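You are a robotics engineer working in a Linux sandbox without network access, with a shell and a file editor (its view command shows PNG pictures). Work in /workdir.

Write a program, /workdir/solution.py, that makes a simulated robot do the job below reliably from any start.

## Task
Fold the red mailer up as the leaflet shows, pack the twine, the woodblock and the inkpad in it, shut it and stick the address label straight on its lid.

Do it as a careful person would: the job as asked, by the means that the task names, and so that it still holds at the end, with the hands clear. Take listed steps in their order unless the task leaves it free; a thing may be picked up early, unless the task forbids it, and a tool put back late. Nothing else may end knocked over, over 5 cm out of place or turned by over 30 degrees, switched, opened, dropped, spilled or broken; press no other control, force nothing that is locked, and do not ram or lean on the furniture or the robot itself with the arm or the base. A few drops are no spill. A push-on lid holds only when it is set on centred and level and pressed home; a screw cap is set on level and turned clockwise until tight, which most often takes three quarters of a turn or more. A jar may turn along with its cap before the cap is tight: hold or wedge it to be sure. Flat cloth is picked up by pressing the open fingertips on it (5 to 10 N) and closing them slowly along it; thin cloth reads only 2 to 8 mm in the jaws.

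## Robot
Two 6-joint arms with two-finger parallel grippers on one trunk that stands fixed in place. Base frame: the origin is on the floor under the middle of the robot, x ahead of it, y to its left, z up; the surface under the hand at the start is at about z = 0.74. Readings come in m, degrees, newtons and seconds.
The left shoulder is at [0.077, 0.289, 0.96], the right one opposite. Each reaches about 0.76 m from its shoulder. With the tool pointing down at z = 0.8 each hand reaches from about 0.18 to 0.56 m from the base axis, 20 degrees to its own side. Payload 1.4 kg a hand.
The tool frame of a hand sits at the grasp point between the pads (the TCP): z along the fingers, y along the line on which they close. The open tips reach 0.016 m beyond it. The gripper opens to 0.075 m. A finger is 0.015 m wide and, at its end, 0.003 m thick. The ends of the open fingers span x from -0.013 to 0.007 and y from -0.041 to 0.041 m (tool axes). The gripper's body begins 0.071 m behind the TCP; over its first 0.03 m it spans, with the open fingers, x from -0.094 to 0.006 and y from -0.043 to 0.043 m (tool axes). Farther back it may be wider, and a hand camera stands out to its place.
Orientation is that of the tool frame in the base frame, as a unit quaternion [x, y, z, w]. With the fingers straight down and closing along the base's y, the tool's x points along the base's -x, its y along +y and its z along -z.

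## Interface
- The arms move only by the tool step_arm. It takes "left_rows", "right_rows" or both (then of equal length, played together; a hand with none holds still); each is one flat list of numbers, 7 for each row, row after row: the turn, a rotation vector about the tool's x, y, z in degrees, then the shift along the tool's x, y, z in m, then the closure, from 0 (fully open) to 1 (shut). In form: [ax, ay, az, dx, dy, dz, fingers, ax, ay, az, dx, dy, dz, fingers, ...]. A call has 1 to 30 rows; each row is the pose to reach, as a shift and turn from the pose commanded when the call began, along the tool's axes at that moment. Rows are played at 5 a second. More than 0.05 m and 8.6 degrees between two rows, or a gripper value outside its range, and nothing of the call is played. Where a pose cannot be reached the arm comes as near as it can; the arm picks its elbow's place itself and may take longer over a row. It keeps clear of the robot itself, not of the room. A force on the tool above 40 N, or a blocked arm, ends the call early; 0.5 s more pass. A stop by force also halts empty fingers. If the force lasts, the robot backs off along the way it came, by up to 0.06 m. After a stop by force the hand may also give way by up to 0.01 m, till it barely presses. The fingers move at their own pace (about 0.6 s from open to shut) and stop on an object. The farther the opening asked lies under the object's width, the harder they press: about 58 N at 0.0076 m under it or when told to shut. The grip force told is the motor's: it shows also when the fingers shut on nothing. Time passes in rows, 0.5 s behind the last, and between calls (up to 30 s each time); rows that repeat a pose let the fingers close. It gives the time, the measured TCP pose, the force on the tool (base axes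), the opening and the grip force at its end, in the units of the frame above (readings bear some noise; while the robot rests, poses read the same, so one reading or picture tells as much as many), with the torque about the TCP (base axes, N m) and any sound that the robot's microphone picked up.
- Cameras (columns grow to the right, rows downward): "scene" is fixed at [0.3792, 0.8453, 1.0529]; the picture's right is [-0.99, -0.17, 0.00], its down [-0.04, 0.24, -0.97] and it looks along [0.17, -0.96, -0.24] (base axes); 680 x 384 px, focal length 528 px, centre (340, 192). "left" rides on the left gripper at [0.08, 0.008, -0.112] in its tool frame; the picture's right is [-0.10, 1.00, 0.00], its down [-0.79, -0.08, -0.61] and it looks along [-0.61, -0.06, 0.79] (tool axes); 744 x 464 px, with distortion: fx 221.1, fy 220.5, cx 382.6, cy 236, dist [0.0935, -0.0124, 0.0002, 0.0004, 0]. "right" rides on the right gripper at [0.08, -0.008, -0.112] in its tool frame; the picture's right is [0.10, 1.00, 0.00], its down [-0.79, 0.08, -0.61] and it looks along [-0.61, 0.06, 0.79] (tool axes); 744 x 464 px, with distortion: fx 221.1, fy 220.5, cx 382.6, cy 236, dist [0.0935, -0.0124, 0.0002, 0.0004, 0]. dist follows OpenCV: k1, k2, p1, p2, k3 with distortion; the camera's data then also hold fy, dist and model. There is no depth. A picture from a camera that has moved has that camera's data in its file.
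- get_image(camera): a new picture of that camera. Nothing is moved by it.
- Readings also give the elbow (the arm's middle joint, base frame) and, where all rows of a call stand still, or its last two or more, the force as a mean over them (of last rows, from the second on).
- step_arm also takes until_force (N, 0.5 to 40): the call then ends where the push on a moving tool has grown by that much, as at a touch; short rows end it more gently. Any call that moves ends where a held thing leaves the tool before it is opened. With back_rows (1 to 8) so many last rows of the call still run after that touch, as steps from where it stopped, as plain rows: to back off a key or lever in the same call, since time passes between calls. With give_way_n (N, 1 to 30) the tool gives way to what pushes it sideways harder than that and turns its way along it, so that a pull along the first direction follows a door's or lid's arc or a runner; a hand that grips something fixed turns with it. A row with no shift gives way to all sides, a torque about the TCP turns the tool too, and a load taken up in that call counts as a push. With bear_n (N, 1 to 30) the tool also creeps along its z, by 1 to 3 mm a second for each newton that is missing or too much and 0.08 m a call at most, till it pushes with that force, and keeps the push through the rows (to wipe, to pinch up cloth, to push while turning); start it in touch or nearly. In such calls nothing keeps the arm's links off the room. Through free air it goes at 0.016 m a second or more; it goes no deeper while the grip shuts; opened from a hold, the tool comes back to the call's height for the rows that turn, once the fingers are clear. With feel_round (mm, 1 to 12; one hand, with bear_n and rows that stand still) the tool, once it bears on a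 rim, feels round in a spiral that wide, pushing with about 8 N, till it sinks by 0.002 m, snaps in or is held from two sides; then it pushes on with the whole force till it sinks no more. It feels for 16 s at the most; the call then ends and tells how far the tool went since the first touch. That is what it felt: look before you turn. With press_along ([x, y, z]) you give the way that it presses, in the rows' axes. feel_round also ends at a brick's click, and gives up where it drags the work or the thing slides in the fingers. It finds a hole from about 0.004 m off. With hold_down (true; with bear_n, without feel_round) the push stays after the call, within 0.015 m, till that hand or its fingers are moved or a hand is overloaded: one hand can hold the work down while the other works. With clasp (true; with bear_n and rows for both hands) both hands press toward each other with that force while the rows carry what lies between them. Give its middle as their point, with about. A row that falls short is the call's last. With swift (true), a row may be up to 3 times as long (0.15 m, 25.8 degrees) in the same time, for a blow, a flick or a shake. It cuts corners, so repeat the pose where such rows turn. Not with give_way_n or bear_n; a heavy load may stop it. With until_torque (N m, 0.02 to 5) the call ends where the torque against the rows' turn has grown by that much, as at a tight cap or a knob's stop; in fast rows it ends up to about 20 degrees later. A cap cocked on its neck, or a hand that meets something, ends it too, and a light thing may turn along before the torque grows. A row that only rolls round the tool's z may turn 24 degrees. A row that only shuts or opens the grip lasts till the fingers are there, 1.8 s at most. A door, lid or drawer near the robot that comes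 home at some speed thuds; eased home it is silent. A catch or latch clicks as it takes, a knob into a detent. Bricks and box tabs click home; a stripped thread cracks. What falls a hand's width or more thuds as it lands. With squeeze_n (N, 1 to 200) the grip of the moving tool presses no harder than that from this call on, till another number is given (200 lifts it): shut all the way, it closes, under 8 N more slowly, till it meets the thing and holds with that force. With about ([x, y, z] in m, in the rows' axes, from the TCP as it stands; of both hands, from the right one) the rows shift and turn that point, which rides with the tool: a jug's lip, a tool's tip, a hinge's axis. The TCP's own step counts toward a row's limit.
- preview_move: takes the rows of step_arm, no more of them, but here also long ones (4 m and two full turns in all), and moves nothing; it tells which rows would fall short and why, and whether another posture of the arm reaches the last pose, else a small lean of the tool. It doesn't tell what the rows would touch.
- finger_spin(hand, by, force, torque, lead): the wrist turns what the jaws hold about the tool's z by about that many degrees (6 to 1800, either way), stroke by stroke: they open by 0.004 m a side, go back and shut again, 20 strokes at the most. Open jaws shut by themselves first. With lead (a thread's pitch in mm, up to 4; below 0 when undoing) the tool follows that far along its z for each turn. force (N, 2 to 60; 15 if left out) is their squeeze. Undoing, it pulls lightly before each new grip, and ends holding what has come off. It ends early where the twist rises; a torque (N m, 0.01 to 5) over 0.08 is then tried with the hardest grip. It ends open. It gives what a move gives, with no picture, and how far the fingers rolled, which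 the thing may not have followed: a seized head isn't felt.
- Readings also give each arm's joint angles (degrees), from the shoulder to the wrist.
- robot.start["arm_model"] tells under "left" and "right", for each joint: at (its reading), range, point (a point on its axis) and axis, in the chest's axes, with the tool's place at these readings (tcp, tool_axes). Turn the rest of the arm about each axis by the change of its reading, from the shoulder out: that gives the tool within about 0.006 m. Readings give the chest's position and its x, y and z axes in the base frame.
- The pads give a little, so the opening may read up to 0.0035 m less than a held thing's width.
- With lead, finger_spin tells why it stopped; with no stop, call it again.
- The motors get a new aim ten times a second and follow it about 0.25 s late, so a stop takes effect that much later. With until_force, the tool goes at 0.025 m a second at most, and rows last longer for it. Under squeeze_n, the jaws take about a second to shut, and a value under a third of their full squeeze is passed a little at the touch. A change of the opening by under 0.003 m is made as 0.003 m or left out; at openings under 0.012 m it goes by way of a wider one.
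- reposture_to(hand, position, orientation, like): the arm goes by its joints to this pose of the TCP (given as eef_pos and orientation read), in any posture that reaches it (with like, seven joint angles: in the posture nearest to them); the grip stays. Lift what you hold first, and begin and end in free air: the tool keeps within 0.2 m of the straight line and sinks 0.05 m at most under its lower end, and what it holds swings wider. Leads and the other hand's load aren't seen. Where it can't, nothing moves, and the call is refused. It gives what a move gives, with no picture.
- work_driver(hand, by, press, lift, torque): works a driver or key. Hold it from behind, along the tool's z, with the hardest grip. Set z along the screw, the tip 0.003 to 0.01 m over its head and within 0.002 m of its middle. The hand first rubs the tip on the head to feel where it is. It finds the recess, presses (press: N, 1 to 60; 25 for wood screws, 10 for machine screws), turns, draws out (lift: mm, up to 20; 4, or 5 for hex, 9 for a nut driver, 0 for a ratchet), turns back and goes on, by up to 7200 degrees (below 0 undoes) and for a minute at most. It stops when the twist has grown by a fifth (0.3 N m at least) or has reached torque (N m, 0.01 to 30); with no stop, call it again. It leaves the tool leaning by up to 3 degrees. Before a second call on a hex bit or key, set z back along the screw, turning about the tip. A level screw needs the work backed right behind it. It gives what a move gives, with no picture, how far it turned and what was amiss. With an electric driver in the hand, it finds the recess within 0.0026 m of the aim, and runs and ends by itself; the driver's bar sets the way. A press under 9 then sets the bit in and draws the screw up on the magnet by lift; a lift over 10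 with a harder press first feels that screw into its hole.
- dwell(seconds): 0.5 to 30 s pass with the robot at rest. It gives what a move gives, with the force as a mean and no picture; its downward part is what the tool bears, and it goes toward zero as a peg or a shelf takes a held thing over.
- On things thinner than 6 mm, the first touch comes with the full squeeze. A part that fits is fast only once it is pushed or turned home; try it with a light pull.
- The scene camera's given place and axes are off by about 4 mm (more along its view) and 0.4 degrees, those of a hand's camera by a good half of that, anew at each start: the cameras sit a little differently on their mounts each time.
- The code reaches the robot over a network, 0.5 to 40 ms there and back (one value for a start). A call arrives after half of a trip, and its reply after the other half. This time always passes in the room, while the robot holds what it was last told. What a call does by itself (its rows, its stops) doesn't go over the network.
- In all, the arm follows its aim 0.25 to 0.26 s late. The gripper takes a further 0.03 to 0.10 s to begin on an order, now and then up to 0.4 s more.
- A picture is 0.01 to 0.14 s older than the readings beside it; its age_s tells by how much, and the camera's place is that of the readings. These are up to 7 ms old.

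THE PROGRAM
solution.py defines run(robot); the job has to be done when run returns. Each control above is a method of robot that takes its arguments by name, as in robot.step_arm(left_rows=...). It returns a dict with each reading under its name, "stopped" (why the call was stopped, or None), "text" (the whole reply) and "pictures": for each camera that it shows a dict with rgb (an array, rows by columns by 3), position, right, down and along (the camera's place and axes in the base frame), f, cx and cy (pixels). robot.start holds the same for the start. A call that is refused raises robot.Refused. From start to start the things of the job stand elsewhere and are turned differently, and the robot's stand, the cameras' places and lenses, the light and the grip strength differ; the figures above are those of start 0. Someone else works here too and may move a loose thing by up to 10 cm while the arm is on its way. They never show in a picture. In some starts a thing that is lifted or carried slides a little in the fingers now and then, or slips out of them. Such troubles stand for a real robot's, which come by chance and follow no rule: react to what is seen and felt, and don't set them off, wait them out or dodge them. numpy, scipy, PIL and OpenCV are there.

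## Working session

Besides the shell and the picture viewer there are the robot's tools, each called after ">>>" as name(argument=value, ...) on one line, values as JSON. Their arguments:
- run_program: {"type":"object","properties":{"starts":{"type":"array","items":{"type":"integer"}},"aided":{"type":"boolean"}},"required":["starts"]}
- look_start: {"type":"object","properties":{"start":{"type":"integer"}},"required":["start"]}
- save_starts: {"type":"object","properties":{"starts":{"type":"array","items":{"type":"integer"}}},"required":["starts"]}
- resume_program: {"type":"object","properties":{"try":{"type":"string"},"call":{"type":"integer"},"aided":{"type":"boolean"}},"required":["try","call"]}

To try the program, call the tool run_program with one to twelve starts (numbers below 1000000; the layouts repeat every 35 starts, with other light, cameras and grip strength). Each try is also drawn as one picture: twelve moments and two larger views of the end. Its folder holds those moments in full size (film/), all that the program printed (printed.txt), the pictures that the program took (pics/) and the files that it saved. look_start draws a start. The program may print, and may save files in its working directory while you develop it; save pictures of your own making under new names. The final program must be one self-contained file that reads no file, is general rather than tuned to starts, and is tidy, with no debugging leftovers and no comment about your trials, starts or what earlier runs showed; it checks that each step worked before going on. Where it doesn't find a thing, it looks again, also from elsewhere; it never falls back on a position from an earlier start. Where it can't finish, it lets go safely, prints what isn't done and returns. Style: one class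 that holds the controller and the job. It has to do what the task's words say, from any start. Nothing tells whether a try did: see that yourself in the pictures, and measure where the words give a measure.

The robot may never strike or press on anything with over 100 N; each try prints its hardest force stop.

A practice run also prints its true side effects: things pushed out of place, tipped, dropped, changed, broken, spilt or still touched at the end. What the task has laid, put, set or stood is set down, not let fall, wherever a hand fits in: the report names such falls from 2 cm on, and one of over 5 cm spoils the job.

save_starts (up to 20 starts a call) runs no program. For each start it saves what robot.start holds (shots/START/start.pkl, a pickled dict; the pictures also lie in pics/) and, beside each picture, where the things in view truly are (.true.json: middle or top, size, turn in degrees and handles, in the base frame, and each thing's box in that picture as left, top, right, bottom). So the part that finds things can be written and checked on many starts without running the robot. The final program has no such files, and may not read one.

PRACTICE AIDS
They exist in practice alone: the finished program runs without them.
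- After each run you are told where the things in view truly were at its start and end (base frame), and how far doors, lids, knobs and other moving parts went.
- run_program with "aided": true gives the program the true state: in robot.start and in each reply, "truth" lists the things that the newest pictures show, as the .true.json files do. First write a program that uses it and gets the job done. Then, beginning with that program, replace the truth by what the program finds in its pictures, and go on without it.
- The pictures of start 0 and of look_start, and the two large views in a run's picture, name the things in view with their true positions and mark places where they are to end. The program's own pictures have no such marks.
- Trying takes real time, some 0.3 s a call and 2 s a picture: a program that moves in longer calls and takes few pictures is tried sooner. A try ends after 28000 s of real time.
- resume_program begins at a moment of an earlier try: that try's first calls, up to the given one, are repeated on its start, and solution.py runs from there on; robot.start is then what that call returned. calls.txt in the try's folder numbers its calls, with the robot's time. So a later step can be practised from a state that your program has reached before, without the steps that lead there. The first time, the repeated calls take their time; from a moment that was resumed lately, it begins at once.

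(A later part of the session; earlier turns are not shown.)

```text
truly, parts that move: red mailer right front ear turns from 90 (shut) to 0 (open) degrees: -0 at the start, -41.8 to 167.5 on the way, 89.5 at the end; red mailer front wall turns from 90 (shut) to 0 (open) degrees: 0 at the start, 0 to 152.3 on the way, 89.4 at the end; red mailer right outer wall turns from 90 (shut) to 0 (open) degrees: -0 at the start, -0 to 90.5 on the way, 89.5 at the end; red mailer right wall top turns from 90 (shut) to 0 (open) degrees: 0 at the start, -0.1 to 99.3 on the way, 85.7 at the end; red mailer right inner wall turns from 90 (shut) to 0 (open) degrees: 0 at the start, 0 to 112.1 on the way, 93.5 at the end; red mailer left front ear turns from 90 (shut) to 0 (open) degrees: -0 at the start, -41.8 to 165.1 on the way, 89.5 at the end; red mailer left inner wall turns from 90 (shut) to 0 (open) degrees: 0 at the start, 0 to 110.9 on the way, 94.3 at the end; red mailer left wall top turns from 90 (shut) to 0 (open) degrees: 0 at the start, 0 to 98.9 on the way, 84.9 at the end

start 394: the program ran to its end; ended at 824 s after 498 calls; force stops 1, the hardest at 47 N; side effects: none; picture: runs/101_start394/film.png
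truly, at the start (base frame, m): red mailer middle [0.548, -0.07, 0.741], turned 115.0 degrees; twine middle [0.733, 0.188, 0.749], turned -88.0 degrees; red mailer inside top [0.544, -0.072, 0.743], turned 115.0 degrees; woodblock middle [0.604, 0.172, 0.749], turned 47.0 degrees; inkpad middle [0.401, 0.165, 0.749], turned -62.0 degrees; address label middle [0.442, -0.442, 0.815], turned -129.0 degrees; red mailer tuck flap middle [0.321, -0.174, 0.741], turned to -0.0 degrees (shut 90.0, open 0.0); red mailer lid middle [0.394, -0.141, 0.741], turned to -0.0 degrees (shut 90.0, open 0.0); red mailer right lid wing middle [0.352, -0.052, 0.741], turned to 0.0 degrees (shut 90.0, open 0.0); red mailer left lid wing middle [0.434, -0.23, 0.741], turned to 0.0 degrees (shut 90.0, open 0.0); red mailer back wall middle [0.47, -0.106, 0.741], turned to -0.0 degrees (shut 90.0, open 0.0); red mailer right back ear middle [0.425, -0.005, 0.741], turned to 0.0 degrees (shut 90.0, open 0.0); red mailer left back ear middle [0.517, -0.205, 0.741], turned to 0.0 degrees (shut 90.0, open 0.0); red mailer right outer wall middle [0.499, 0.037, 0.741], turned to -0.0 degrees (shut 90.0, open 0.0); red mailer right wall top middle [0.485, 0.066, 0.741], turned to 0.0 degrees (shut 90.0, open 0.0); red mailer left outer wall middle [0.597, -0.177, 0.741], turned to -0.0 degrees (shut 90.0, open 0.0)
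truly, at the end (base frame, m): red mailer middle [0.443, -0.005, 0.741], turned -55.0 degrees; address label middle [0.446, -0.019, 0.799], turned -54.0 degrees; label feeder middle [0.476, -0.469, 0.777], turned -129.0 degrees; red mailer left wall top middle [0.394, 0.065, 0.8], turned to 86.1 degrees (shut 90.0, open 0.0); red mailer left outer wall middle [0.392, 0.068, 0.771], turned to 89.5 degrees (shut 90.0, open 0.0); red mailer left inner wall middle [0.396, 0.062, 0.771], turned to 93.2 degrees (shut 90.0, open 0.0); red mailer left lid wing middle [0.402, 0.055, 0.776], turned to 103.2 degrees (shut 90.0, open 0.0); red mailer right wall top middle [0.492, -0.074, 0.799], turned to 91.7 degrees (shut 90.0, open 0.0); red mailer front wall middle [0.397, -0.038, 0.77], turned to 89.4 degrees (shut 90.0, open 0.0); red mailer tuck flap middle [0.399, -0.036, 0.769], turned to 88.0 degrees (shut 90.0, open 0.0); red mailer right outer wall middle [0.494, -0.077, 0.771], turned to 89.5 degrees (shut 90.0, open 0.0); red mailer right inner wall middle [0.49, -0.071, 0.771], turned to 87.6 degrees (shut 90.0, open 0.0); red mailer right lid wing middle [0.486, -0.064, 0.776], turned to 101.9 degrees (shut 90.0, open 0.0); red mailer lid middle [0.444, -0.004, 0.797], turned to 91.5 degrees (shut 90.0, open 0.0); red mailer back wall middle [0.489, 0.028, 0.771], turned to 90.9 degrees (shut 90.0, open 0.0)
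truly, parts that move: red mailer tuck flap turns from 90 (shut) to 0 (open) degrees: -0 at the start, -18.2 to 116 on the way, 88 at the end; red mailer lid turns from 90 (shut) to 0 (open) degrees: -0 at the start, -36.1 to 91.5 on the way, 91.5 at the end; red mailer right lid wing turns from 90 (shut) to 0 (open) degrees: 0 at the start, -0.9 to 172 on the way, 101.9 at the end; red mailer left lid wing turns from 90 (shut) to 0 (open) degrees: 0 at the start, 0 to 172 on the way, 103.2 at the end; red mailer back wall turns from 90 (shut) to 0 (open) degrees: -0 at the start, -0.1 to 153.2 on the way, 90.9 at the end; red mailer right back ear turns from 90 (shut) to 0 (open) degrees: 0 at the start, -46.7 to 165.8 on the way, 89.5 at the end; red mailer left back ear turns from 90 (shut) to 0 (open) degrees: 0 at the start, -46.7 to 172 on the way, 89.5 at the end; red mailer right outer wall turns from 90 (shut) to 0 (open) degrees: -0 at the start, -0 to 90.5 on the way, 89.5 at the end

start 400: the program ran to its end; ended at 861 s after 508 calls; force stops 0; side effects: none; picture: runs/101_start400/film.png
truly, at the start (base frame, m): red mailer middle [0.325, -0.111, 0.741], turned -71.0 degrees; twine middle [0.538, 0.232, 0.749], turned 7.0 degrees; red mailer inside top [0.329, -0.11, 0.743], turned -71.0 degrees; woodblock middle [0.221, 0.208, 0.749], turned -35.0 degrees; inkpad middle [0.409, 0.165, 0.749], turned -168.0 degrees; address label middle [0.356, -0.436, 0.815], turned -98.0 degrees; red mailer left inner wall middle [0.265, 0.061, 0.741], turned to 0.0 degrees (shut 90.0, open 0.0); red mailer left wall top middle [0.276, 0.031, 0.741], turned to 0.0 degrees (shut 90.0, open 0.0); red mailer left back ear middle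 [0.368, 0.021, 0.741], turned to 0.0 degrees (shut 90.0, open 0.0); red mailer left outer wall middle [0.286, 0.0, 0.741], turned to -0.0 degrees (shut 90.0, open 0.0); red mailer left lid wing middle [0.453, 0.038, 0.741], turned to 0.0 degrees (shut 90.0, open 0.0); red mailer left front ear middle [0.209, -0.035, 0.741], turned to -0.0 degrees (shut 90.0, open 0.0); red mailer front wall middle [0.245, -0.139, 0.741], turned to 0.0 degrees (shut 90.0, open 0.0); red mailer right front ear middle [0.282, -0.242, 0.741], turned to -0.0 degrees (shut 90.0, open 0.0); red mailer back wall middle [0.406, -0.083, 0.741], turned to -0.0 degrees (shut 90.0, open 0.0); red mailer right outer wall middle [0.364, -0.222, 0.741], turned to -0.0 degrees (shut 90.0, open 0.0)
truly, at the end (base frame, m): red mailer middle [0.434, -0.006, 0.741], turned -55.0 degrees; address label middle [0.444, -0.021, 0.799], turned -56.0 degrees; label feeder middle [0.398, -0.442, 0.777], turned -98.0 degrees; red mailer left wall top middle [0.386, 0.064, 0.8], turned to 86.3 degrees (shut 90.0, open 0.0); red mailer left outer wall middle [0.384, 0.067, 0.771], turned to 89.5 degrees (shut 90.0, open 0.0); red mailer left inner wall middle [0.388, 0.061, 0.771], turned to 92.9 degrees (shut 90.0, open 0.0); red mailer left lid wing middle [0.394, 0.054, 0.776], turned to 103.2 degrees (shut 90.0, open 0.0); red mailer right wall top middle [0.483, -0.076, 0.8], turned to 88.2 degrees (shut 90.0, open 0.0); red mailer front wall middle [0.387, -0.038, 0.77], turned to 89.4 degrees (shut 90.0, open 0.0); red mailer tuck flap middle [0.39, -0.037, 0.769], turned to 88.0 degrees (shut 90.0, open 0.0); red mailer right outer wall middle [0.484, -0.079, 0.771], turned to 89.5 degrees (shut 90.0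, open 0.0); red mailer right inner wall middle [0.48, -0.073, 0.771], turned to 91.1 degrees (shut 90.0, open 0.0); red mailer right lid wing middle [0.476, -0.065, 0.776], turned to 102.0 degrees (shut 90.0, open 0.0); red mailer lid middle [0.435, -0.006, 0.797], turned to 91.5 degrees (shut 90.0, open 0.0); red mailer back wall middle [0.48, 0.026, 0.771], turned to 90.9 degrees (shut 90.0, open 0.0); folded red t-shirt middle [0.345, -0.645, 0.771], turned -89.0 degrees
truly, parts that move: red mailer left inner wall turns from 90 (shut) to 0 (open) degrees: 0 at the start, 0 to 110.7 on the way, 92.9 at the end; red mailer left wall top turns from 90 (shut) to 0 (open) degrees: 0 at the start, 0 to 99.1 on the way, 86.3 at the end; red mailer left back ear turns from 90 (shut) to 0 (open) degrees: 0 at the start, -57.2 to 172 on the way, 89.5 at the end; red mailer left outer wall turns from 90 (shut) to 0 (open) degrees: -0 at the start, -0 to 90.5 on the way, 89.5 at the end; red mailer left lid wing turns from 90 (shut) to 0 (open) degrees: 0 at the start, 0 to 172 on the way, 103.2 at the end; red mailer left front ear turns from 90 (shut) to 0 (open) degrees: -0 at the start, -46.8 to 165.6 on the way, 89.5 at the end; red mailer front wall turns from 90 (shut) to 0 (open) degrees: 0 at the start, 0 to 153.7 on the way, 89.4 at the end; red mailer right front ear turns from 90 (shut) to 0 (open) degrees: -0 at the start, -46.8 to 164.7 on the way, 89.5 at the end

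start 391: the program ran to its end; ended at 861 s after 521 calls; force stops 0; side effects: none; picture: runs/101_start391/film.png
truly, at the start (base frame, m): red mailer middle [0.377, -0.02, 0.741], turned 124.0 degrees; twine middle [0.586, 0.315, 0.749], turned -79.0 degrees; red mailer inside top [0.374, -0.022, 0.743], turned 124.0 degrees; woodblock middle [0.352, 0.272, 0.749], turned 63.0 degrees; inkpad middle [0.459, 0.26, 0.749], turned -124.0 degrees; address label middle [0.297, -0.332, 0.815], turned -124.0 degrees; red mailer back wall middle [0.307, -0.068, 0.741], turned to -0.0 degrees (shut 90.0, open 0.0); red mailer left back ear middle [0.37, -0.158, 0.741], turned to 0.0 degrees (shut 90.0, open 0.0); red mailer lid middle [0.237, -0.116, 0.741], turned to -0.0 degrees (shut 90.0, open 0.0); red mailer left lid wing middle [0.292, -0.197, 0.741], turned to 0.0 degrees (shut 90.0, open 0.0); red mailer right front ear middle [0.385, 0.118, 0.741], turned to -0.0 degrees (shut 90.0, open 0.0); red mailer left outer wall middle [0.444, -0.117, 0.741], turned to -0.0 degrees (shut 90.0, open 0.0); red mailer right inner wall middle [0.275, 0.13, 0.741], turned to 0.0 degrees (shut 90.0, open 0.0); red mailer right wall top middle [0.293, 0.104, 0.741], turned to 0.0 degrees (shut 90.0, open 0.0); red mailer left wall top middle [0.462, -0.144, 0.741], turned to 0.0 degrees (shut 90.0, open 0.0); red mailer right back ear middle [0.246, 0.023, 0.741], turned to 0.0 degrees (shut 90.0, open 0.0)
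truly, at the end (base frame, m): red mailer middle [0.445, -0.014, 0.741], turned -54.0 degrees; address label middle [0.455, -0.031, 0.799], turned -54.0 degrees; label feeder middle [0.332, -0.356, 0.777], turned -124.0 degrees; red mailer left wall top middle [0.395, 0.055, 0.8], turned to 90.2 degrees (shut 90.0, open 0.0); red mailer right wall top middle [0.494, -0.084, 0.8], turned to 85.8 degrees (shut 90.0, open 0.0); red mailer left outer wall middle [0.393, 0.058, 0.771], turned to 89.5 degrees (shut 90.0, open 0.0); red mailer left inner wall middle [0.397, 0.052, 0.771], turned to 89.1 degrees (shut 90.0, open 0.0); red mailer front wall middle [0.399, -0.048, 0.77], turned to 89.4 degrees (shut 90.0, open 0.0); red mailer left lid wing middle [0.403, 0.045, 0.776], turned to 103.2 degrees (shut 90.0, open 0.0); red mailer tuck flap middle [0.401, -0.046, 0.769], turned to 88.0 degrees (shut 90.0, open 0.0); red mailer right outer wall middle [0.496, -0.087, 0.771], turned to 89.5 degrees (shut 90.0, open 0.0); red mailer right inner wall middle [0.492, -0.081, 0.772], turned to 93.5 degrees (shut 90.0, open 0.0); red mailer right lid wing middle [0.487, -0.073, 0.776], turned to 103.2 degrees (shut 90.0, open 0.0); folded red t-shirt middle [0.395, -0.595, 0.771], turned -89.0 degrees; folded red t-shirt middle [0.405, -0.59, 0.75], turned -91.0 degrees; red mailer lid middle [0.445, -0.014, 0.797], turned to 91.5 degrees (shut 90.0, open 0.0)
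truly, parts that move: red mailer back wall turns from 90 (shut) to 0 (open) degrees: -0 at the start, -0.1 to 150.7 on the way, 90.9 at the end; red mailer left back ear turns from 90 (shut) to 0 (open) degrees: 0 at the start, -37.1 to 172 on the way, 89.5 at the end; red mailer lid turns from 90 (shut) to 0 (open) degrees: -0 at the start, -35.8 to 91.5 on the way, 91.5 at the end; red mailer left lid wing turns from 90 (shut) to 0 (open) degrees: 0 at the start, 0 to 172 on the way, 103.2 at the end; red mailer right front ear turns from 90 (shut) to 0 (open) degrees: -0 at the start, -51.3 to 168.1 on the way, 89.5 at the end; red mailer left outer wall turns from 90 (shut) to 0 (open) degrees: -0 at the start, -0 to 90.5 on the way, 89.5 at the end; red mailer right inner wall turns from 90 (shut) to 0 (open) degrees: 0 at the start, 0 to 111 on the way, 93.5 at the end; red mailer right wall top turns from 90 (shut) to 0 (open) degrees: 0 at the start, 0 to 98.9 on the way, 85.8 at the end

start 398: the program ran to its end; ended at 910 s after 553 calls; force stops 0; side effects: none; picture: runs/101_start398/film.png
truly, at the start (base frame, m): red mailer middle [0.286, -0.145, 0.741], turned -119.0 degrees; twine middle [0.538, -0.024, 0.749], turned -108.0 degrees; red mailer inside top [0.289, -0.147, 0.743], turned -119.0 degrees; woodblock middle [0.368, 0.106, 0.749], turned 52.0 degrees; inkpad middle [0.442, 0.084, 0.749], turned -92.0 degrees; address label middle [0.349, -0.437, 0.815], turned -123.0 degrees; red mailer right back ear middle [0.307, -0.282, 0.741], turned to 0.0 degrees (shut 90.0, open 0.0); red mailer right outer wall middle [0.23, -0.248, 0.741], turned to -0.0 degrees (shut 90.0, open 0.0); red mailer back wall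 middle [0.361, -0.186, 0.741], turned to -0.0 degrees (shut 90.0, open 0.0); red mailer right wall top middle [0.214, -0.277, 0.741], turned to 0.0 degrees (shut 90.0, open 0.0); red mailer right lid wing middle [0.388, -0.313, 0.741], turned to 0.0 degrees (shut 90.0, open 0.0); red mailer right inner wall middle [0.199, -0.305, 0.741], turned to 0.0 degrees (shut 90.0, open 0.0); red mailer lid middle [0.435, -0.226, 0.741], turned to -0.0 degrees (shut 90.0, open 0.0); red mailer right front ear middle [0.159, -0.201, 0.741], turned to -0.0 degrees (shut 90.0, open 0.0); red mailer front wall middle [0.211, -0.104, 0.741], turned to 0.0 degrees (shut 90.0, open 0.0); red mailer left back ear middle [0.412, -0.089, 0.741], turned to 0.0 degrees (shut 90.0, open 0.0)
truly, at the end (base frame, m): red mailer middle [0.454, -0.008, 0.741], turned -93.0 degrees; address label middle [0.453, -0.03, 0.799], turned -93.0 degrees; label feeder middle [0.385, -0.461, 0.777], turned -123.0 degrees; red mailer right wall top middle [0.449, -0.093, 0.8], turned to 80.8 degrees (shut 90.0, open 0.0); red mailer left wall top middle [0.459, 0.077, 0.8], turned to 84.2 degrees (shut 90.0, open 0.0); red mailer right outer wall middle [0.449, -0.096, 0.771], turned to 89.6 degrees (shut 90.0, open 0.0); red mailer right inner wall middle [0.449, -0.089, 0.772], turned to 98.4 degrees (shut 90.0, open 0.0); red mailer right lid wing middle [0.45, -0.08, 0.776], turned to 102.2 degrees (shut 90.0, open 0.0); red mailer left outer wall middle [0.459, 0.08, 0.771], turned to 89.5 degrees (shut 90.0, open 0.0); red mailer left inner wall middle [0.459, 0.073, 0.772], turned to 95.1 degrees (shut 90.0, open 0.0); red mailer left lid wing middle [0.459, 0.064, 0.776], turned to 103.3 degrees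 (shut 90.0, open 0.0); red mailer lid middle [0.455, -0.008, 0.797], turned to 91.5 degrees (shut 90.0, open 0.0); red mailer front wall middle [0.397, -0.005, 0.77], turned to 89.4 degrees (shut 90.0, open 0.0); red mailer tuck flap middle [0.401, -0.005, 0.769], turned to 88.0 degrees (shut 90.0, open 0.0); leaflet middle [0.709, -0.303, 0.873], turned -105.0 degrees; red mailer back wall middle [0.51, -0.011, 0.771], turned to 90.9 degrees (shut 90.0, open 0.0)
truly, parts that move: red mailer right back ear turns from 90 (shut) to 0 (open) degrees: 0 at the start, -36.8 to 159.4 on the way, 89.5 at the end; red mailer right outer wall turns from 90 (shut) to 0 (open) degrees: -0 at the start, -0 to 90.5 on the way, 89.6 at the end; red mailer back wall turns from 90 (shut) to 0 (open) degrees: -0 at the start, -0.1 to 150.7 on the way, 90.9 at the end; red mailer right wall top turns from 90 (shut) to 0 (open) degrees: 0 at the start, 0 to 98.7 on the way, 80.8 at the end; red mailer right lid wing turns from 90 (shut) to 0 (open) degrees: 0 at the start, -1.3 to 172 on the way, 102.2 at the end; red mailer right inner wall turns from 90 (shut) to 0 (open) degrees: 0 at the start, -0.1 to 111.9 on the way, 98.4 at the end; red mailer lid turns from 90 (shut) to 0 (open) degrees: -0 at the start, -35 to 91.5 on the way, 91.5 at the end; red mailer right front ear turns from 90 (shut) to 0 (open) degrees: -0 at the start, -44.2 to 166.9 on the way, 89.5 at the end

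start 403: the program ran to its end; ended at 121 s after 63 calls; force stops 0; side effects: none; picture: runs/101_start403/film.png
truly, at the start (base frame, m): red mailer middle [0.412, -0.105, 0.741], turned -5.0 degrees; twine middle [0.256, 0.166, 0.749], turned -22.0 degrees; red mailer inside top [0.412, -0.101, 0.743], turned -5.0 degrees; woodblock middle [0.309, 0.249, 0.749], turned 77.0 degrees; inkpad middle [0.532, 0.226, 0.749], turned -88.0 degrees; address label middle [0.517, -0.426, 0.815], turned -65.0 degrees; red mailer left lid wing middle [0.328, 0.073, 0.741], turned to 0.0 degrees (shut 90.0, open 0.0); red mailer left outer wall middle [0.295, -0.095, 0.741], turned to -0.0 degrees (shut 90.0, open 0.0); red mailer left front ear middle [0.296, -0.18, 0.741], turned to -0.0 degrees (shut 90.0, open 0.0); red mailer left wall top middle [0.262, -0.093, 0.741], turned to 0.0 degrees (shut 90.0, open 0.0); red mailer left inner wall middle [0.231, -0.09, 0.741], turned to 0.0 degrees (shut 90.0, open 0.0); red mailer tuck flap middle [0.432, 0.144, 0.741], turned to -0.0 degrees (shut 90.0, open 0.0); red mailer front wall middle [0.405, -0.19, 0.741], turned to 0.0 degrees (shut 90.0, open 0.0); red mailer left back ear middle [0.309, -0.012, 0.741], turned to 0.0 degrees (shut 90.0, open 0.0); red mailer lid middle [0.425, 0.064, 0.741], turned to -0.0 degrees (shut 90.0, open 0.0); red mailer back wall middle [0.419, -0.019, 0.741], turned to -0.0 degrees (shut 90.0, open 0.0)
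truly, at the end (base frame, m): red mailer middle [0.412, -0.105, 0.741], turned -5.0 degrees; twine middle [0.249, 0.255, 0.749], turned -24.0 degrees; red mailer inside top [0.412, -0.101, 0.743], turned -5.0 degrees; woodblock middle [0.309, 0.249, 0.749], turned 77.0 degrees; inkpad middle [0.532, 0.226, 0.749], turned -88.0 degrees; address label middle [0.517, -0.426, 0.815], turned -65.0 degrees; red mailer left front ear middle [0.296, -0.18, 0.741], turned to -0.0 degrees (shut 90.0, open 0.0); red mailer tuck flap middle [0.432, 0.144, 0.741], turned to -0.0 degrees (shut 90.0, open 0.0); red mailer front wall middle [0.405, -0.19, 0.741], turned to 0.0 degrees (shut 90.0, open 0.0); folded red t-shirt middle [0.395, -0.645, 0.771], turned -89.0 degrees; red mailer left lid wing middle [0.328, 0.073, 0.741], turned to 0.0 degrees (shut 90.0, open 0.0); folded red t-shirt middle [0.405, -0.64, 0.75], turned -91.0 degrees; label feeder middle [0.556, -0.408, 0.777], turned -65.0 degrees; red mailer lid middle [0.425, 0.064, 0.741], turned to -0.0 degrees (shut 90.0, open 0.0); red mailer left outer wall middle [0.295, -0.095, 0.741], turned to -0.0 degrees (shut 90.0, open 0.0); red mailer left wall top middle [0.262, -0.093, 0.741], turned to 0.0 degrees (shut 90.0, open 0.0)
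truly, parts that move: red mailer left lid wing turns from 90 (shut) to 0 (open) degrees: 0 at the start, 0 to 0 on the way, 0 at the end; red mailer left outer wall turns from 90 (shut) to 0 (open) degrees: -0 at the start, -0 to -0 on the way, -0 at the end; red mailer left front ear turns from 90 (shut) to 0 (open) degrees: -0 at the start, -0 to -0 on the way, -0 at the end; red mailer left wall top turns from 90 (shut) to 0 (open) degrees: 0 at the start, 0 to 0 on the way, 0 at the end; red mailer left inner wall turns from 90 (shut) to 0 (open) degrees: 0 at the start, 0 to 0 on the way, 0 at the end; red mailer tuck flap turns from 90 (shut) to 0 (open) degrees: -0 at the start, -0 to -0 on the way, -0 at the end; red mailer front wall turns from 90 (shut) to 0 (open) degrees: 0 at the start, 0 to 0 on the way, 0 at the end; red mailer left back ear turns from 90 (shut) to 0 (open) degrees: 0 at the start, 0 to 0 on the way, 0 at the end
Stopped, as the twine is not to be seen. Not done: lay the blank ready, raise the front wall, raise the back wall, square both walls, fold the right side, fold the left side, pack the twine, pack the woodblock, pack the inkpad, fold the wings, shut the lid, stick the label on.

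start 409: the program ran to its end; ended at 844 s after 500 calls; force stops 0; side effects: none; picture: runs/101_start409/film.png
truly, at the start (base frame, m): red mailer middle [0.406, 0.137, 0.741], turned -126.0 degrees; twine middle [0.354, 0.357, 0.749], turned -175.0 degrees; red mailer inside top [0.409, 0.135, 0.743], turned -126.0 degrees; woodblock middle [0.438, 0.339, 0.749], turned 27.0 degrees; inkpad middle [0.654, 0.29, 0.749], turned 146.0 degrees; address label middle [0.334, -0.224, 0.815], turned -119.0 degrees; red mailer right inner wall middle [0.298, -0.009, 0.741], turned to 0.0 degrees (shut 90.0, open 0.0); red mailer right wall top middle [0.317, 0.016, 0.741], turned to 0.0 degrees (shut 90.0, open 0.0); red mailer right outer wall middle [0.336, 0.042, 0.741], turned to -0.0 degrees (shut 90.0, open 0.0); red mailer right front ear middle [0.273, 0.098, 0.741], turned to -0.0 degrees (shut 90.0, open 0.0); red mailer right back ear middle [0.408, -0.001, 0.741], turned to 0.0 degrees (shut 90.0, open 0.0); red mailer front wall middle [0.337, 0.187, 0.741], turned to 0.0 degrees (shut 90.0, open 0.0); red mailer left front ear middle [0.403, 0.275, 0.741], turned to -0.0 degrees (shut 90.0, open 0.0); red mailer right lid wing middle [0.485, -0.043, 0.741], turned to 0.0 degrees (shut 90.0, open 0.0); red mailer back wall middle [0.475, 0.086, 0.741], turned to -0.0 degrees (shut 90.0, open 0.0); label feeder middle [0.372, -0.245, 0.777], turned -119.0 degrees
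truly, at the end (base frame, m): address label middle [0.436, -0.027, 0.799], turned -95.0 degrees; label feeder middle [0.372, -0.245, 0.777], turned -119.0 degrees; red mailer right wall top middle [0.427, -0.091, 0.8], turned to 81.6 degrees (shut 90.0, open 0.0); red mailer left wall top middle [0.446, 0.078, 0.8], turned to 84.8 degrees (shut 90.0, open 0.0); red mailer right outer wall middle [0.427, -0.095, 0.771], turned to 89.6 degrees (shut 90.0, open 0.0); red mailer right inner wall middle [0.428, -0.087, 0.772], turned to 97.6 degrees (shut 90.0, open 0.0); red mailer right lid wing middle [0.429, -0.079, 0.776], turned to 101.9 degrees (shut 90.0, open 0.0); red mailer left outer wall middle [0.446, 0.081, 0.771], turned to 89.5 degrees (shut 90.0, open 0.0); red mailer left inner wall middle [0.445, 0.074, 0.772], turned to 94.4 degrees (shut 90.0, open 0.0); red mailer left lid wing middle [0.445, 0.065, 0.776], turned to 103.3 degrees (shut 90.0, open 0.0); folded red t-shirt middle [0.445, -0.595, 0.771], turned -89.0 degrees; red mailer lid middle [0.437, -0.007, 0.797], turned to 91.5 degrees (shut 90.0, open 0.0); folded red t-shirt middle [0.455, -0.591, 0.75], turned -91.0 degrees; red mailer front wall middle [0.38, 0.0, 0.77], turned to 89.4 degrees (shut 90.0, open 0.0); red mailer tuck flap middle [0.383, -0.001, 0.769], turned to 88.0 degrees (shut 90.0, open 0.0); red mailer back wall middle [0.492, -0.013, 0.771], turned to 90.9 degrees (shut 90.0, open 0.0)
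truly, parts that move: red mailer right inner wall turns from 90 (shut) to 0 (open) degrees: 0 at the start, 0 to 107.7 on the way, 97.6 at the end; red mailer right wall top turns from 90 (shut) to 0 (open) degrees: 0 at the start, -0.1 to 99.3 on the way, 81.6 at the end; red mailer right outer wall turns from 90 (shut) to 0 (open) degrees: -0 at the start, -0 to 90.4 on the way, 89.6 at the end; red mailer right front ear turns from 90 (shut) to 0 (open) degrees: -0 at the start, -47.1 to 163.5 on the way, 89.5 at the end; red mailer right back ear turns from 90 (shut) to 0 (open) degrees: 0 at the start, -46.3 to 162 on the way, 89.5 at the end; red mailer front wall turns from 90 (shut) to 0 (open) degrees: 0 at the start, 0 to 153.8 on the way, 89.4 at the end; red mailer left front ear turns from 90 (shut) to 0 (open) degrees: -0 at the start, -47.1 to 166.7 on the way, 89.5 at the end; red mailer right lid wing turns from 90 (shut) to 0 (open) degrees: 0 at the start, -0.7 to 172 on the way, 101.9 at the end

start 414: the program ran to its end; ended at 844 s after 506 calls; force stops 1, the hardest at 40 N; side effects: none; picture: runs/101_start414/film.png
truly, at the start (base frame, m): red mailer middle [0.411, 0.034, 0.741], turned -65.0 degrees; twine middle [0.315, 0.319, 0.749], turned -155.0 degrees; red mailer inside top [0.414, 0.036, 0.743], turned -65.0 degrees; woodblock middle [0.558, 0.348, 0.749], turned -114.0 degrees; inkpad middle [0.402, 0.289, 0.749], turned -105.0 degrees; address label middle [0.397, -0.34, 0.815], turned -68.0 degrees; label feeder middle [0.437, -0.324, 0.777], turned -68.0 degrees; folded red t-shirt middle [0.445, -0.595, 0.771], turned -89.0 degrees; folded red t-shirt middle [0.455, -0.591, 0.75], turned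 -91.0 degrees; red mailer left inner wall middle [0.334, 0.199, 0.741], turned to 0.0 degrees (shut 90.0, open 0.0); red mailer right front ear middle [0.381, -0.101, 0.741], turned to -0.0 degrees (shut 90.0, open 0.0); red mailer right inner wall middle [0.487, -0.131, 0.741], turned to 0.0 degrees (shut 90.0, open 0.0); red mailer left wall top middle [0.347, 0.17, 0.741], turned to 0.0 degrees (shut 90.0, open 0.0); red mailer right wall top middle [0.474, -0.102, 0.741], turned to 0.0 degrees (shut 90.0, open 0.0); red mailer right outer wall middle [0.46, -0.072, 0.741], turned to -0.0 degrees (shut 90.0, open 0.0)
truly, at the end (base frame, m): red mailer middle [0.433, -0.001, 0.741], turned -56.0 degrees; address label middle [0.441, -0.017, 0.799], turned -56.0 degrees; label feeder middle [0.437, -0.324, 0.777], turned -68.0 degrees; red mailer left wall top middle [0.386, 0.069, 0.8], turned to 85.8 degrees (shut 90.0, open 0.0); red mailer left outer wall middle [0.384, 0.072, 0.771], turned to 89.5 degrees (shut 90.0, open 0.0); red mailer left inner wall middle [0.388, 0.066, 0.771], turned to 93.4 degrees (shut 90.0, open 0.0); red mailer left lid wing middle [0.394, 0.059, 0.776], turned to 103.2 degrees (shut 90.0, open 0.0); red mailer right wall top middle [0.481, -0.072, 0.799], turned to 91.1 degrees (shut 90.0, open 0.0); red mailer right outer wall middle [0.483, -0.075, 0.771], turned to 89.5 degrees (shut 90.0, open 0.0); red mailer front wall middle [0.386, -0.033, 0.77], turned to 89.3 degrees (shut 90.0, open 0.0); red mailer right inner wall middle [0.479, -0.069, 0.771], turned to 88.1 degrees (shut 90.0, open 0.0); red mailer tuck flap middle [0.389, -0.032, 0.769], turned to 88.0 degrees (shut 90.0, open 0.0); red mailer right lid wing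 middle [0.475, -0.061, 0.776], turned to 102.2 degrees (shut 90.0, open 0.0); folded red t-shirt middle [0.445, -0.595, 0.771], turned -89.0 degrees; folded red t-shirt middle [0.455, -0.591, 0.75], turned -91.0 degrees; red mailer lid middle [0.434, -0.001, 0.797], turned to 91.5 degrees (shut 90.0, open 0.0)
truly, parts that move: red mailer left inner wall turns from 90 (shut) to 0 (open) degrees: 0 at the start, 0 to 105.7 on the way, 93.4 at the end; red mailer right front ear turns from 90 (shut) to 0 (open) degrees: -0 at the start, -49.5 to 163.4 on the way, 89.5 at the end; red mailer right inner wall turns from 90 (shut) to 0 (open) degrees: 0 at the start, 0 to 109.5 on the way, 88.1 at the end; red mailer left wall top turns from 90 (shut) to 0 (open) degrees: 0 at the start, 0 to 99.1 on the way, 85.8 at the end; red mailer right wall top turns from 90 (shut) to 0 (open) degrees: 0 at the start, 0 to 99.5 on the way, 91.1 at the end; red mailer right outer wall turns from 90 (shut) to 0 (open) degrees: -0 at the start, -0 to 90.4 on the way, 89.5 at the end; red mailer left outer wall turns from 90 (shut) to 0 (open) degrees: -0 at the start, -0 to 90.5 on the way, 89.5 at the end; red mailer left back ear turns from 90 (shut) to 0 (open) degrees: 0 at the start, -54.9 to 172 on the way, 89.5 at the end

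start 417: the program ran to its end; ended at 811 s after 488 calls; force stops 0; side effects: none; picture: runs/101_start417/film.png
truly, at the start (base frame, m): red mailer middle [0.439, -0.083, 0.741], turned -82.0 degrees; twine middle [0.584, 0.236, 0.749], turned -139.0 degrees; red mailer inside top [0.443, -0.082, 0.743], turned -82.0 degrees; woodblock middle [0.378, 0.231, 0.749], turned 100.0 degrees; inkpad middle [0.5, 0.163, 0.749], turned -128.0 degrees; address label middle [0.562, -0.473, 0.815], turned -79.0 degrees; red mailer front wall middle [0.354, -0.095, 0.741], turned to 0.0 degrees (shut 90.0, open 0.0); red mailer right front ear middle [0.371, -0.204, 0.741], turned to -0.0 degrees (shut 90.0, open 0.0); red mailer right outer wall middle [0.456, -0.199, 0.741], turned to -0.0 degrees (shut 90.0, open 0.0); red mailer left front ear middle [0.339, 0.013, 0.741], turned to -0.0 degrees (shut 90.0, open 0.0); red mailer right wall top middle [0.46, -0.231, 0.741], turned to 0.0 degrees (shut 90.0, open 0.0); red mailer right inner wall middle [0.465, -0.263, 0.741], turned to 0.0 degrees (shut 90.0, open 0.0); red mailer left outer wall middle [0.421, 0.033, 0.741], turned to -0.0 degrees (shut 90.0, open 0.0); red mailer back wall middle [0.523, -0.07, 0.741], turned to -0.0 degrees (shut 90.0, open 0.0); red mailer right back ear middle [0.538, -0.179, 0.741], turned to 0.0 degrees (shut 90.0, open 0.0); red mailer left wall top middle [0.417, 0.065, 0.741], turned to 0.0 degrees (shut 90.0, open 0.0)
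truly, at the end (base frame, m): red mailer middle [0.437, -0.02, 0.741], turned -52.0 degrees; address label middle [0.446, -0.033, 0.799], turned -52.0 degrees; red mailer right front ear middle [0.464, -0.107, 0.769], turned to 89.5 degrees (shut 90.0, open 0.0); red mailer left wall top middle [0.385, 0.047, 0.8], turned to 88.3 degrees (shut 90.0, open 0.0); red mailer right wall top middle [0.489, -0.087, 0.8], turned to 88.9 degrees (shut 90.0, open 0.0); red mailer front wall middle [0.392, -0.055, 0.77], turned to 89.3 degrees (shut 90.0, open 0.0); red mailer left outer wall middle [0.383, 0.05, 0.771], turned to 89.5 degrees (shut 90.0, open 0.0); red mailer tuck flap middle [0.395, -0.053, 0.769], turned to 88.0 degrees (shut 90.0, open 0.0); red mailer left inner wall middle [0.387, 0.044, 0.771], turned to 91.0 degrees (shut 90.0, open 0.0); red mailer right outer wall middle [0.491, -0.09, 0.771], turned to 89.5 degrees (shut 90.0, open 0.0); red mailer left lid wing middle [0.393, 0.037, 0.776], turned to 103.2 degrees (shut 90.0, open 0.0); red mailer right inner wall middle [0.487, -0.084, 0.771], turned to 90.4 degrees (shut 90.0, open 0.0); red mailer lid middle [0.438, -0.02, 0.797], turned to 91.5 degrees (shut 90.0, open 0.0); label feeder middle [0.604, -0.464, 0.777], turned -79.0 degrees; red mailer back wall middle [0.481, 0.014, 0.771], turned to 90.9 degrees (shut 90.0, open 0.0); folded red t-shirt middle [0.445, -0.695, 0.771], turned -89.0 degrees
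truly, parts that move: red mailer front wall turns from 90 (shut) to 0 (open) degrees: 0 at the start, 0 to 156.1 on the way, 89.3 at the end; red mailer right front ear turns from 90 (shut) to 0 (open) degrees: -0 at the start, -55.4 to 162.8 on the way, 89.5 at the end; red mailer right outer wall turns from 90 (shut) to 0 (open) degrees: -0 at the start, -0 to 90.4 on the way, 89.5 at the end; red mailer left front ear turns from 90 (shut) to 0 (open) degrees: -0 at the start, -24.6 to 164.7 on the way, 89.5 at the end; red mailer right wall top turns from 90 (shut) to 0 (open) degrees: 0 at the start, 0 to 99.3 on the way, 88.9 at the end; red mailer right inner wall turns from 90 (shut) to 0 (open) degrees: 0 at the start, 0 to 109.7 on the way, 90.4 at the end; red mailer left outer wall turns from 90 (shut) to 0 (open) degrees: -0 at the start, -0 to 90.5 on the way, 89.5 at the end; red mailer back wall turns from 90 (shut) to 0 (open) degrees: -0 at the start, -0.1 to 152 on the way, 90.9 at the end

start 386: the program ran to its end; ended at 851 s after 516 calls; force stops 1, the hardest at 40 N; side effects: none; picture: runs/101_start386/film.png
truly, at the start (base frame, m): red mailer middle [0.52, -0.024, 0.741], turned 70.0 degrees; twine middle [0.355, 0.202, 0.749], turned -174.0 degrees; red mailer inside top [0.516, -0.023, 0.743], turned 70.0 degrees; woodblock middle [0.506, 0.26, 0.749], turned 132.0 degrees; inkpad middle [0.313, 0.294, 0.749], turned 155.0 degrees; address label middle [0.379, -0.312, 0.815], turned -119.0 degrees; red mailer left lid wing middle [0.327, -0.058, 0.741], turned to 0.0 degrees (shut 90.0, open 0.0); red mailer tuck flap middle [0.286, 0.061, 0.741], turned to -0.0 degrees (shut 90.0, open 0.0); red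 mailer right lid wing middle [0.394, 0.127, 0.741], turned to 0.0 degrees (shut 90.0, open 0.0); red mailer lid middle [0.361, 0.034, 0.741], turned to -0.0 degrees (shut 90.0, open 0.0); red mailer left back ear middle [0.404, -0.098, 0.741], turned to 0.0 degrees (shut 90.0, open 0.0); red mailer right back ear middle [0.479, 0.108, 0.741], turned to 0.0 degrees (shut 90.0, open 0.0); red mailer back wall middle [0.44, 0.005, 0.741], turned to -0.0 degrees (shut 90.0, open 0.0); red mailer left outer wall middle [0.48, -0.134, 0.741], turned to -0.0 degrees (shut 90.0, open 0.0); red mailer left wall top middle [0.469, -0.165, 0.741], turned to 0.0 degrees (shut 90.0, open 0.0); red mailer left inner wall middle [0.458, -0.195, 0.741], turned to 0.0 degrees (shut 90.0, open 0.0)
truly, at the end (base frame, m): address label middle [0.443, -0.026, 0.799], turned -95.0 degrees; label feeder middle [0.417, -0.332, 0.777], turned -119.0 degrees; red mailer right wall top middle [0.436, -0.091, 0.8], turned to 81.8 degrees (shut 90.0, open 0.0); red mailer right outer wall middle [0.436, -0.095, 0.771], turned to 89.6 degrees (shut 90.0, open 0.0); red mailer left wall top middle [0.45, 0.078, 0.8], turned to 84.2 degrees (shut 90.0, open 0.0); red mailer right inner wall middle [0.436, -0.088, 0.772], turned to 97.4 degrees (shut 90.0, open 0.0); red mailer right lid wing middle [0.438, -0.079, 0.776], turned to 102.3 degrees (shut 90.0, open 0.0); red mailer left outer wall middle [0.451, 0.082, 0.771], turned to 89.5 degrees (shut 90.0, open 0.0); red mailer left inner wall middle [0.45, 0.075, 0.772], turned to 95.0 degrees (shut 90.0, open 0.0); red mailer left lid wing middle [0.45, 0.065, 0.776], turned to 103.3 degrees (shut 90.0, open 0.0); folded red t-shirt middle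 [0.445, -0.595, 0.771], turned -89.0 degrees; folded red t-shirt middle [0.455, -0.59, 0.75], turned -91.0 degrees; red mailer lid middle [0.444, -0.007, 0.797], turned to 91.5 degrees (shut 90.0, open 0.0); red mailer front wall middle [0.386, -0.002, 0.77], turned to 89.4 degrees (shut 90.0, open 0.0); red mailer tuck flap middle [0.39, -0.002, 0.769], turned to 88.0 degrees (shut 90.0, open 0.0); red mailer back wall middle [0.499, -0.011, 0.771], turned to 90.9 degrees (shut 90.0, open 0.0)
truly, parts that move: red mailer left lid wing turns from 90 (shut) to 0 (open) degrees: 0 at the start, 0 to 172 on the way, 103.3 at the end; red mailer tuck flap turns from 90 (shut) to 0 (open) degrees: -0 at the start, -19 to 115.9 on the way, 88 at the end; red mailer right lid wing turns from 90 (shut) to 0 (open) degrees: 0 at the start, 0 to 172 on the way, 102.3 at the end; red mailer lid turns from 90 (shut) to 0 (open) degrees: -0 at the start, -31.5 to 91.5 on the way, 91.5 at the end; red mailer left back ear turns from 90 (shut) to 0 (open) degrees: 0 at the start, -31.4 to 172 on the way, 89.5 at the end; red mailer right back ear turns from 90 (shut) to 0 (open) degrees: 0 at the start, -31.4 to 156.3 on the way, 89.5 at the end; red mailer back wall turns from 90 (shut) to 0 (open) degrees: -0 at the start, -0.1 to 149.5 on the way, 90.9 at the end; red mailer left outer wall turns from 90 (shut) to 0 (open) degrees: -0 at the start, -0 to 90.5 on the way, 89.5 at the end
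```

```bash
cd /workdir && cmp solution.py bak/final_100.py && wc -l solution.py && cat src/20_survey* && ls runs | tail -15
```

```text
2158 solution.py

    # ------------------------------------------------------------------ finding things

    def watch(self, hand, spot, distance=0.15):
        """Take a picture of a spot with a hand's camera, from where the mailer does not hide it."""
        tips = [pose(spot, hand_axes(heading, lean)) @ pose([-0.02, 0, -distance])
                for heading in range(-150, 151, 30) for lean in (-15, 0, 20, 40, 55)]
        frames, now = panel_frames(self.box(), self.angles()), inv(self.tip(hand))
        eyes = [apply(tip, camera_mount(hand)[:3, 3] - TIP) for tip in tips]
        patch = ground_grid(spot, 0.025, 0.025, spot[2])
        cost = [0.00004 * norm(turn_of(now @ tip)) - 0.02 * unit(eye - spot)[2]
                + 0.05 * (first_hit(frames, eye, patch)[1] < 0.9).mean() for tip, eye in zip(tips, eyes)]
        self.go(hand, tips[np.argmax(self.ease(hand, tips, OPEN).clip(None, 0.02) * 3 - cost)], OPEN)
        return self.view(hand)

    def flat_panels(self):
        return [name for name in PANELS if all(abs(self.angles()[crease]) < 3 for crease in lineage(name))]

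    def level(self, place):
        """The height of what a thing at a place lies on."""
        local = apply(inv(self.box()), [*place[:2], TABLE])
        return TABLE + CARD * any(beyond_outline(PANELS[name][3], local) < 0 for name in self.flat_panels())

    def in_mailer(self, place, half=(0.088, 0.057)):
        local = apply(inv(self.box()), [*place[:2], TABLE])
        return self.seated and (np.abs(local[:2]) < half).all()

    def spot(self, view, name, centre, half):
        """A thing's likeness and place in a picture. Finds off the table, or of another thing, are passed over."""
        view, ground = dict(view, rgb=view["rgb"].copy()), (self.level(centre), self.in_mailer(centre))
        for _ in GOODS:
            likeness, place = find_thing(view, name, np.array(centre), half, *ground)
            self.seen(name, likeness, place)  # dev
            rivals = [1 if self.in_mailer(place) and norm((self.things[other] - place)[:2]) < 0.012
                      else find_thing(view, other, place, 0.012, *ground)[0] for other in GOODS if other != name]
            if map_value(self.map["edge"], place) > -0.06 and likeness > max(rivals):
                return likeness, place
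            patch = project(view, apply(placed(place, TABLE + 0.02), np.c_[oval(54, 54), np.zeros(18)]))
            paint(view["rgb"], np.nan_to_num(patch), RED)
        return 0.0, place

    def locate(self, name):
        """Look for a thing where it was last seen, and then all over its side of the table."""
        hand, z = self.porter[name], TABLE + THINGS[name][0]
        spots = [(0.45, -0.38), (0.28, -0.5), (0.6, -0.4), (0.12, -0.62)]
        if hand == LEFT:
            spots = [self.box()[:2, 3], (0.45, 0.2), (0.3, 0.15), (0.62, 0.2), (0.3, -0.05), (0.58, 0.0)]
        for spot in [self.things[name][:2], *spots]:
            last = self.things[name]
            for distance, half in ((0.16, 0.17), (0.12, 0.06)):
                try:
                    likeness, place = self.spot(self.watch(hand, [*spot, z], distance), name, spot, half)
                except Trouble:
                    break
                if likeness < 0.42:
                    break
                expected = half < 0.1 and norm((place - last)[:2]) < 0.03
                if norm(place[:2] - spot) < 0.04 and likeness > (0.58 if expected else 0.72):
                    self.things[name] = place
                    return
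                spot, last = place[:2], place if likeness > 0.72 else last
        raise Trouble(f"the {name} is not to be seen")

    def survey(self):
        """Find the blank, gauge both arms against its outline, and map the table with what lies on it."""
        views = [self.view(camera, picture) for camera, picture in self.robot.start["pictures"].items()]
        self.box_moved(15, 5, (0.42, 0, 0))
        self.park(*HANDS)
        views += [self.view(camera) for camera in (*HANDS, "scene")]
        share, place = find_blank(views[-3:])
        if share < 0.4:
            views = [self.watch(hand, [0.42, 0.1 * SIDE[hand], TABLE], 0.22) for hand in HANDS]
            share, place = find_blank(views)
        if share < 0.4:
            raise Trouble("the flat mailer is not to be seen")
        self.box_moved(15, 5, place)
        self.fit(views[-3:], 32)
        middle = np.array([0.385, np.clip(place[1], -0.08, 0.06), TABLE])
        for hand in HANDS:
            for x, y, z, heading, lean, tilt in GAUGING:
                side = SIDE[hand]
                self.move(hand, pose(middle + [x, side * y, z], hand_axes(side * heading, lean, side * tilt)), None)
                views.append(self.view(hand))
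                self.fit(views[-1:], 20)
            self.park(hand)
        self.say('gauged')  # dev
        for view in views:
            view["pose"] = self.camera_pose(view, self.x)
        for name, centre in (*((name, (0.47, 0.15)) for name in GOODS), ("label", (0.38, -0.42))):
            finds = [find_thing(view, name, np.array(centre), 0.33) for view in views[:6]
                     if view["camera"] != OTHER[self.porter[name]]]
            support = [sum(max(likeness - 0.5, 0) for likeness, other in finds
                           if np.hypot(*(other - place)[:2]) < 0.025)
                       for _, place in finds]
            self.things[name] = finds[np.argmax(support)][1]
            self.seen(name, max(support), self.things[name])  # dev
            if max(support) < 0.55:
                self.locate(name)
        feeder = feeder_block(self.things["label"])[0]
        known = (blank_gap(self.box(), MAP) < 0.02) | (norm(MAP - feeder[:3, 3], axis=-1) < 0.15)
        for name in GOODS:
            known |= norm(MAP[..., :2] - self.things[name][:2], axis=-1) < 0.05
        self.map = map_table(views, np.array([self.box()[:2, 3], *(self.things[name][:2] for name in GOODS)]), known)
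        self.show_map(views)  # dev
098_start352
099_start352
100_start166
101_start386
101_start387
101_start391
101_start393
101_start394
101_start398
101_start400
101_start403
101_start404
101_start409
101_start414
101_start417
```

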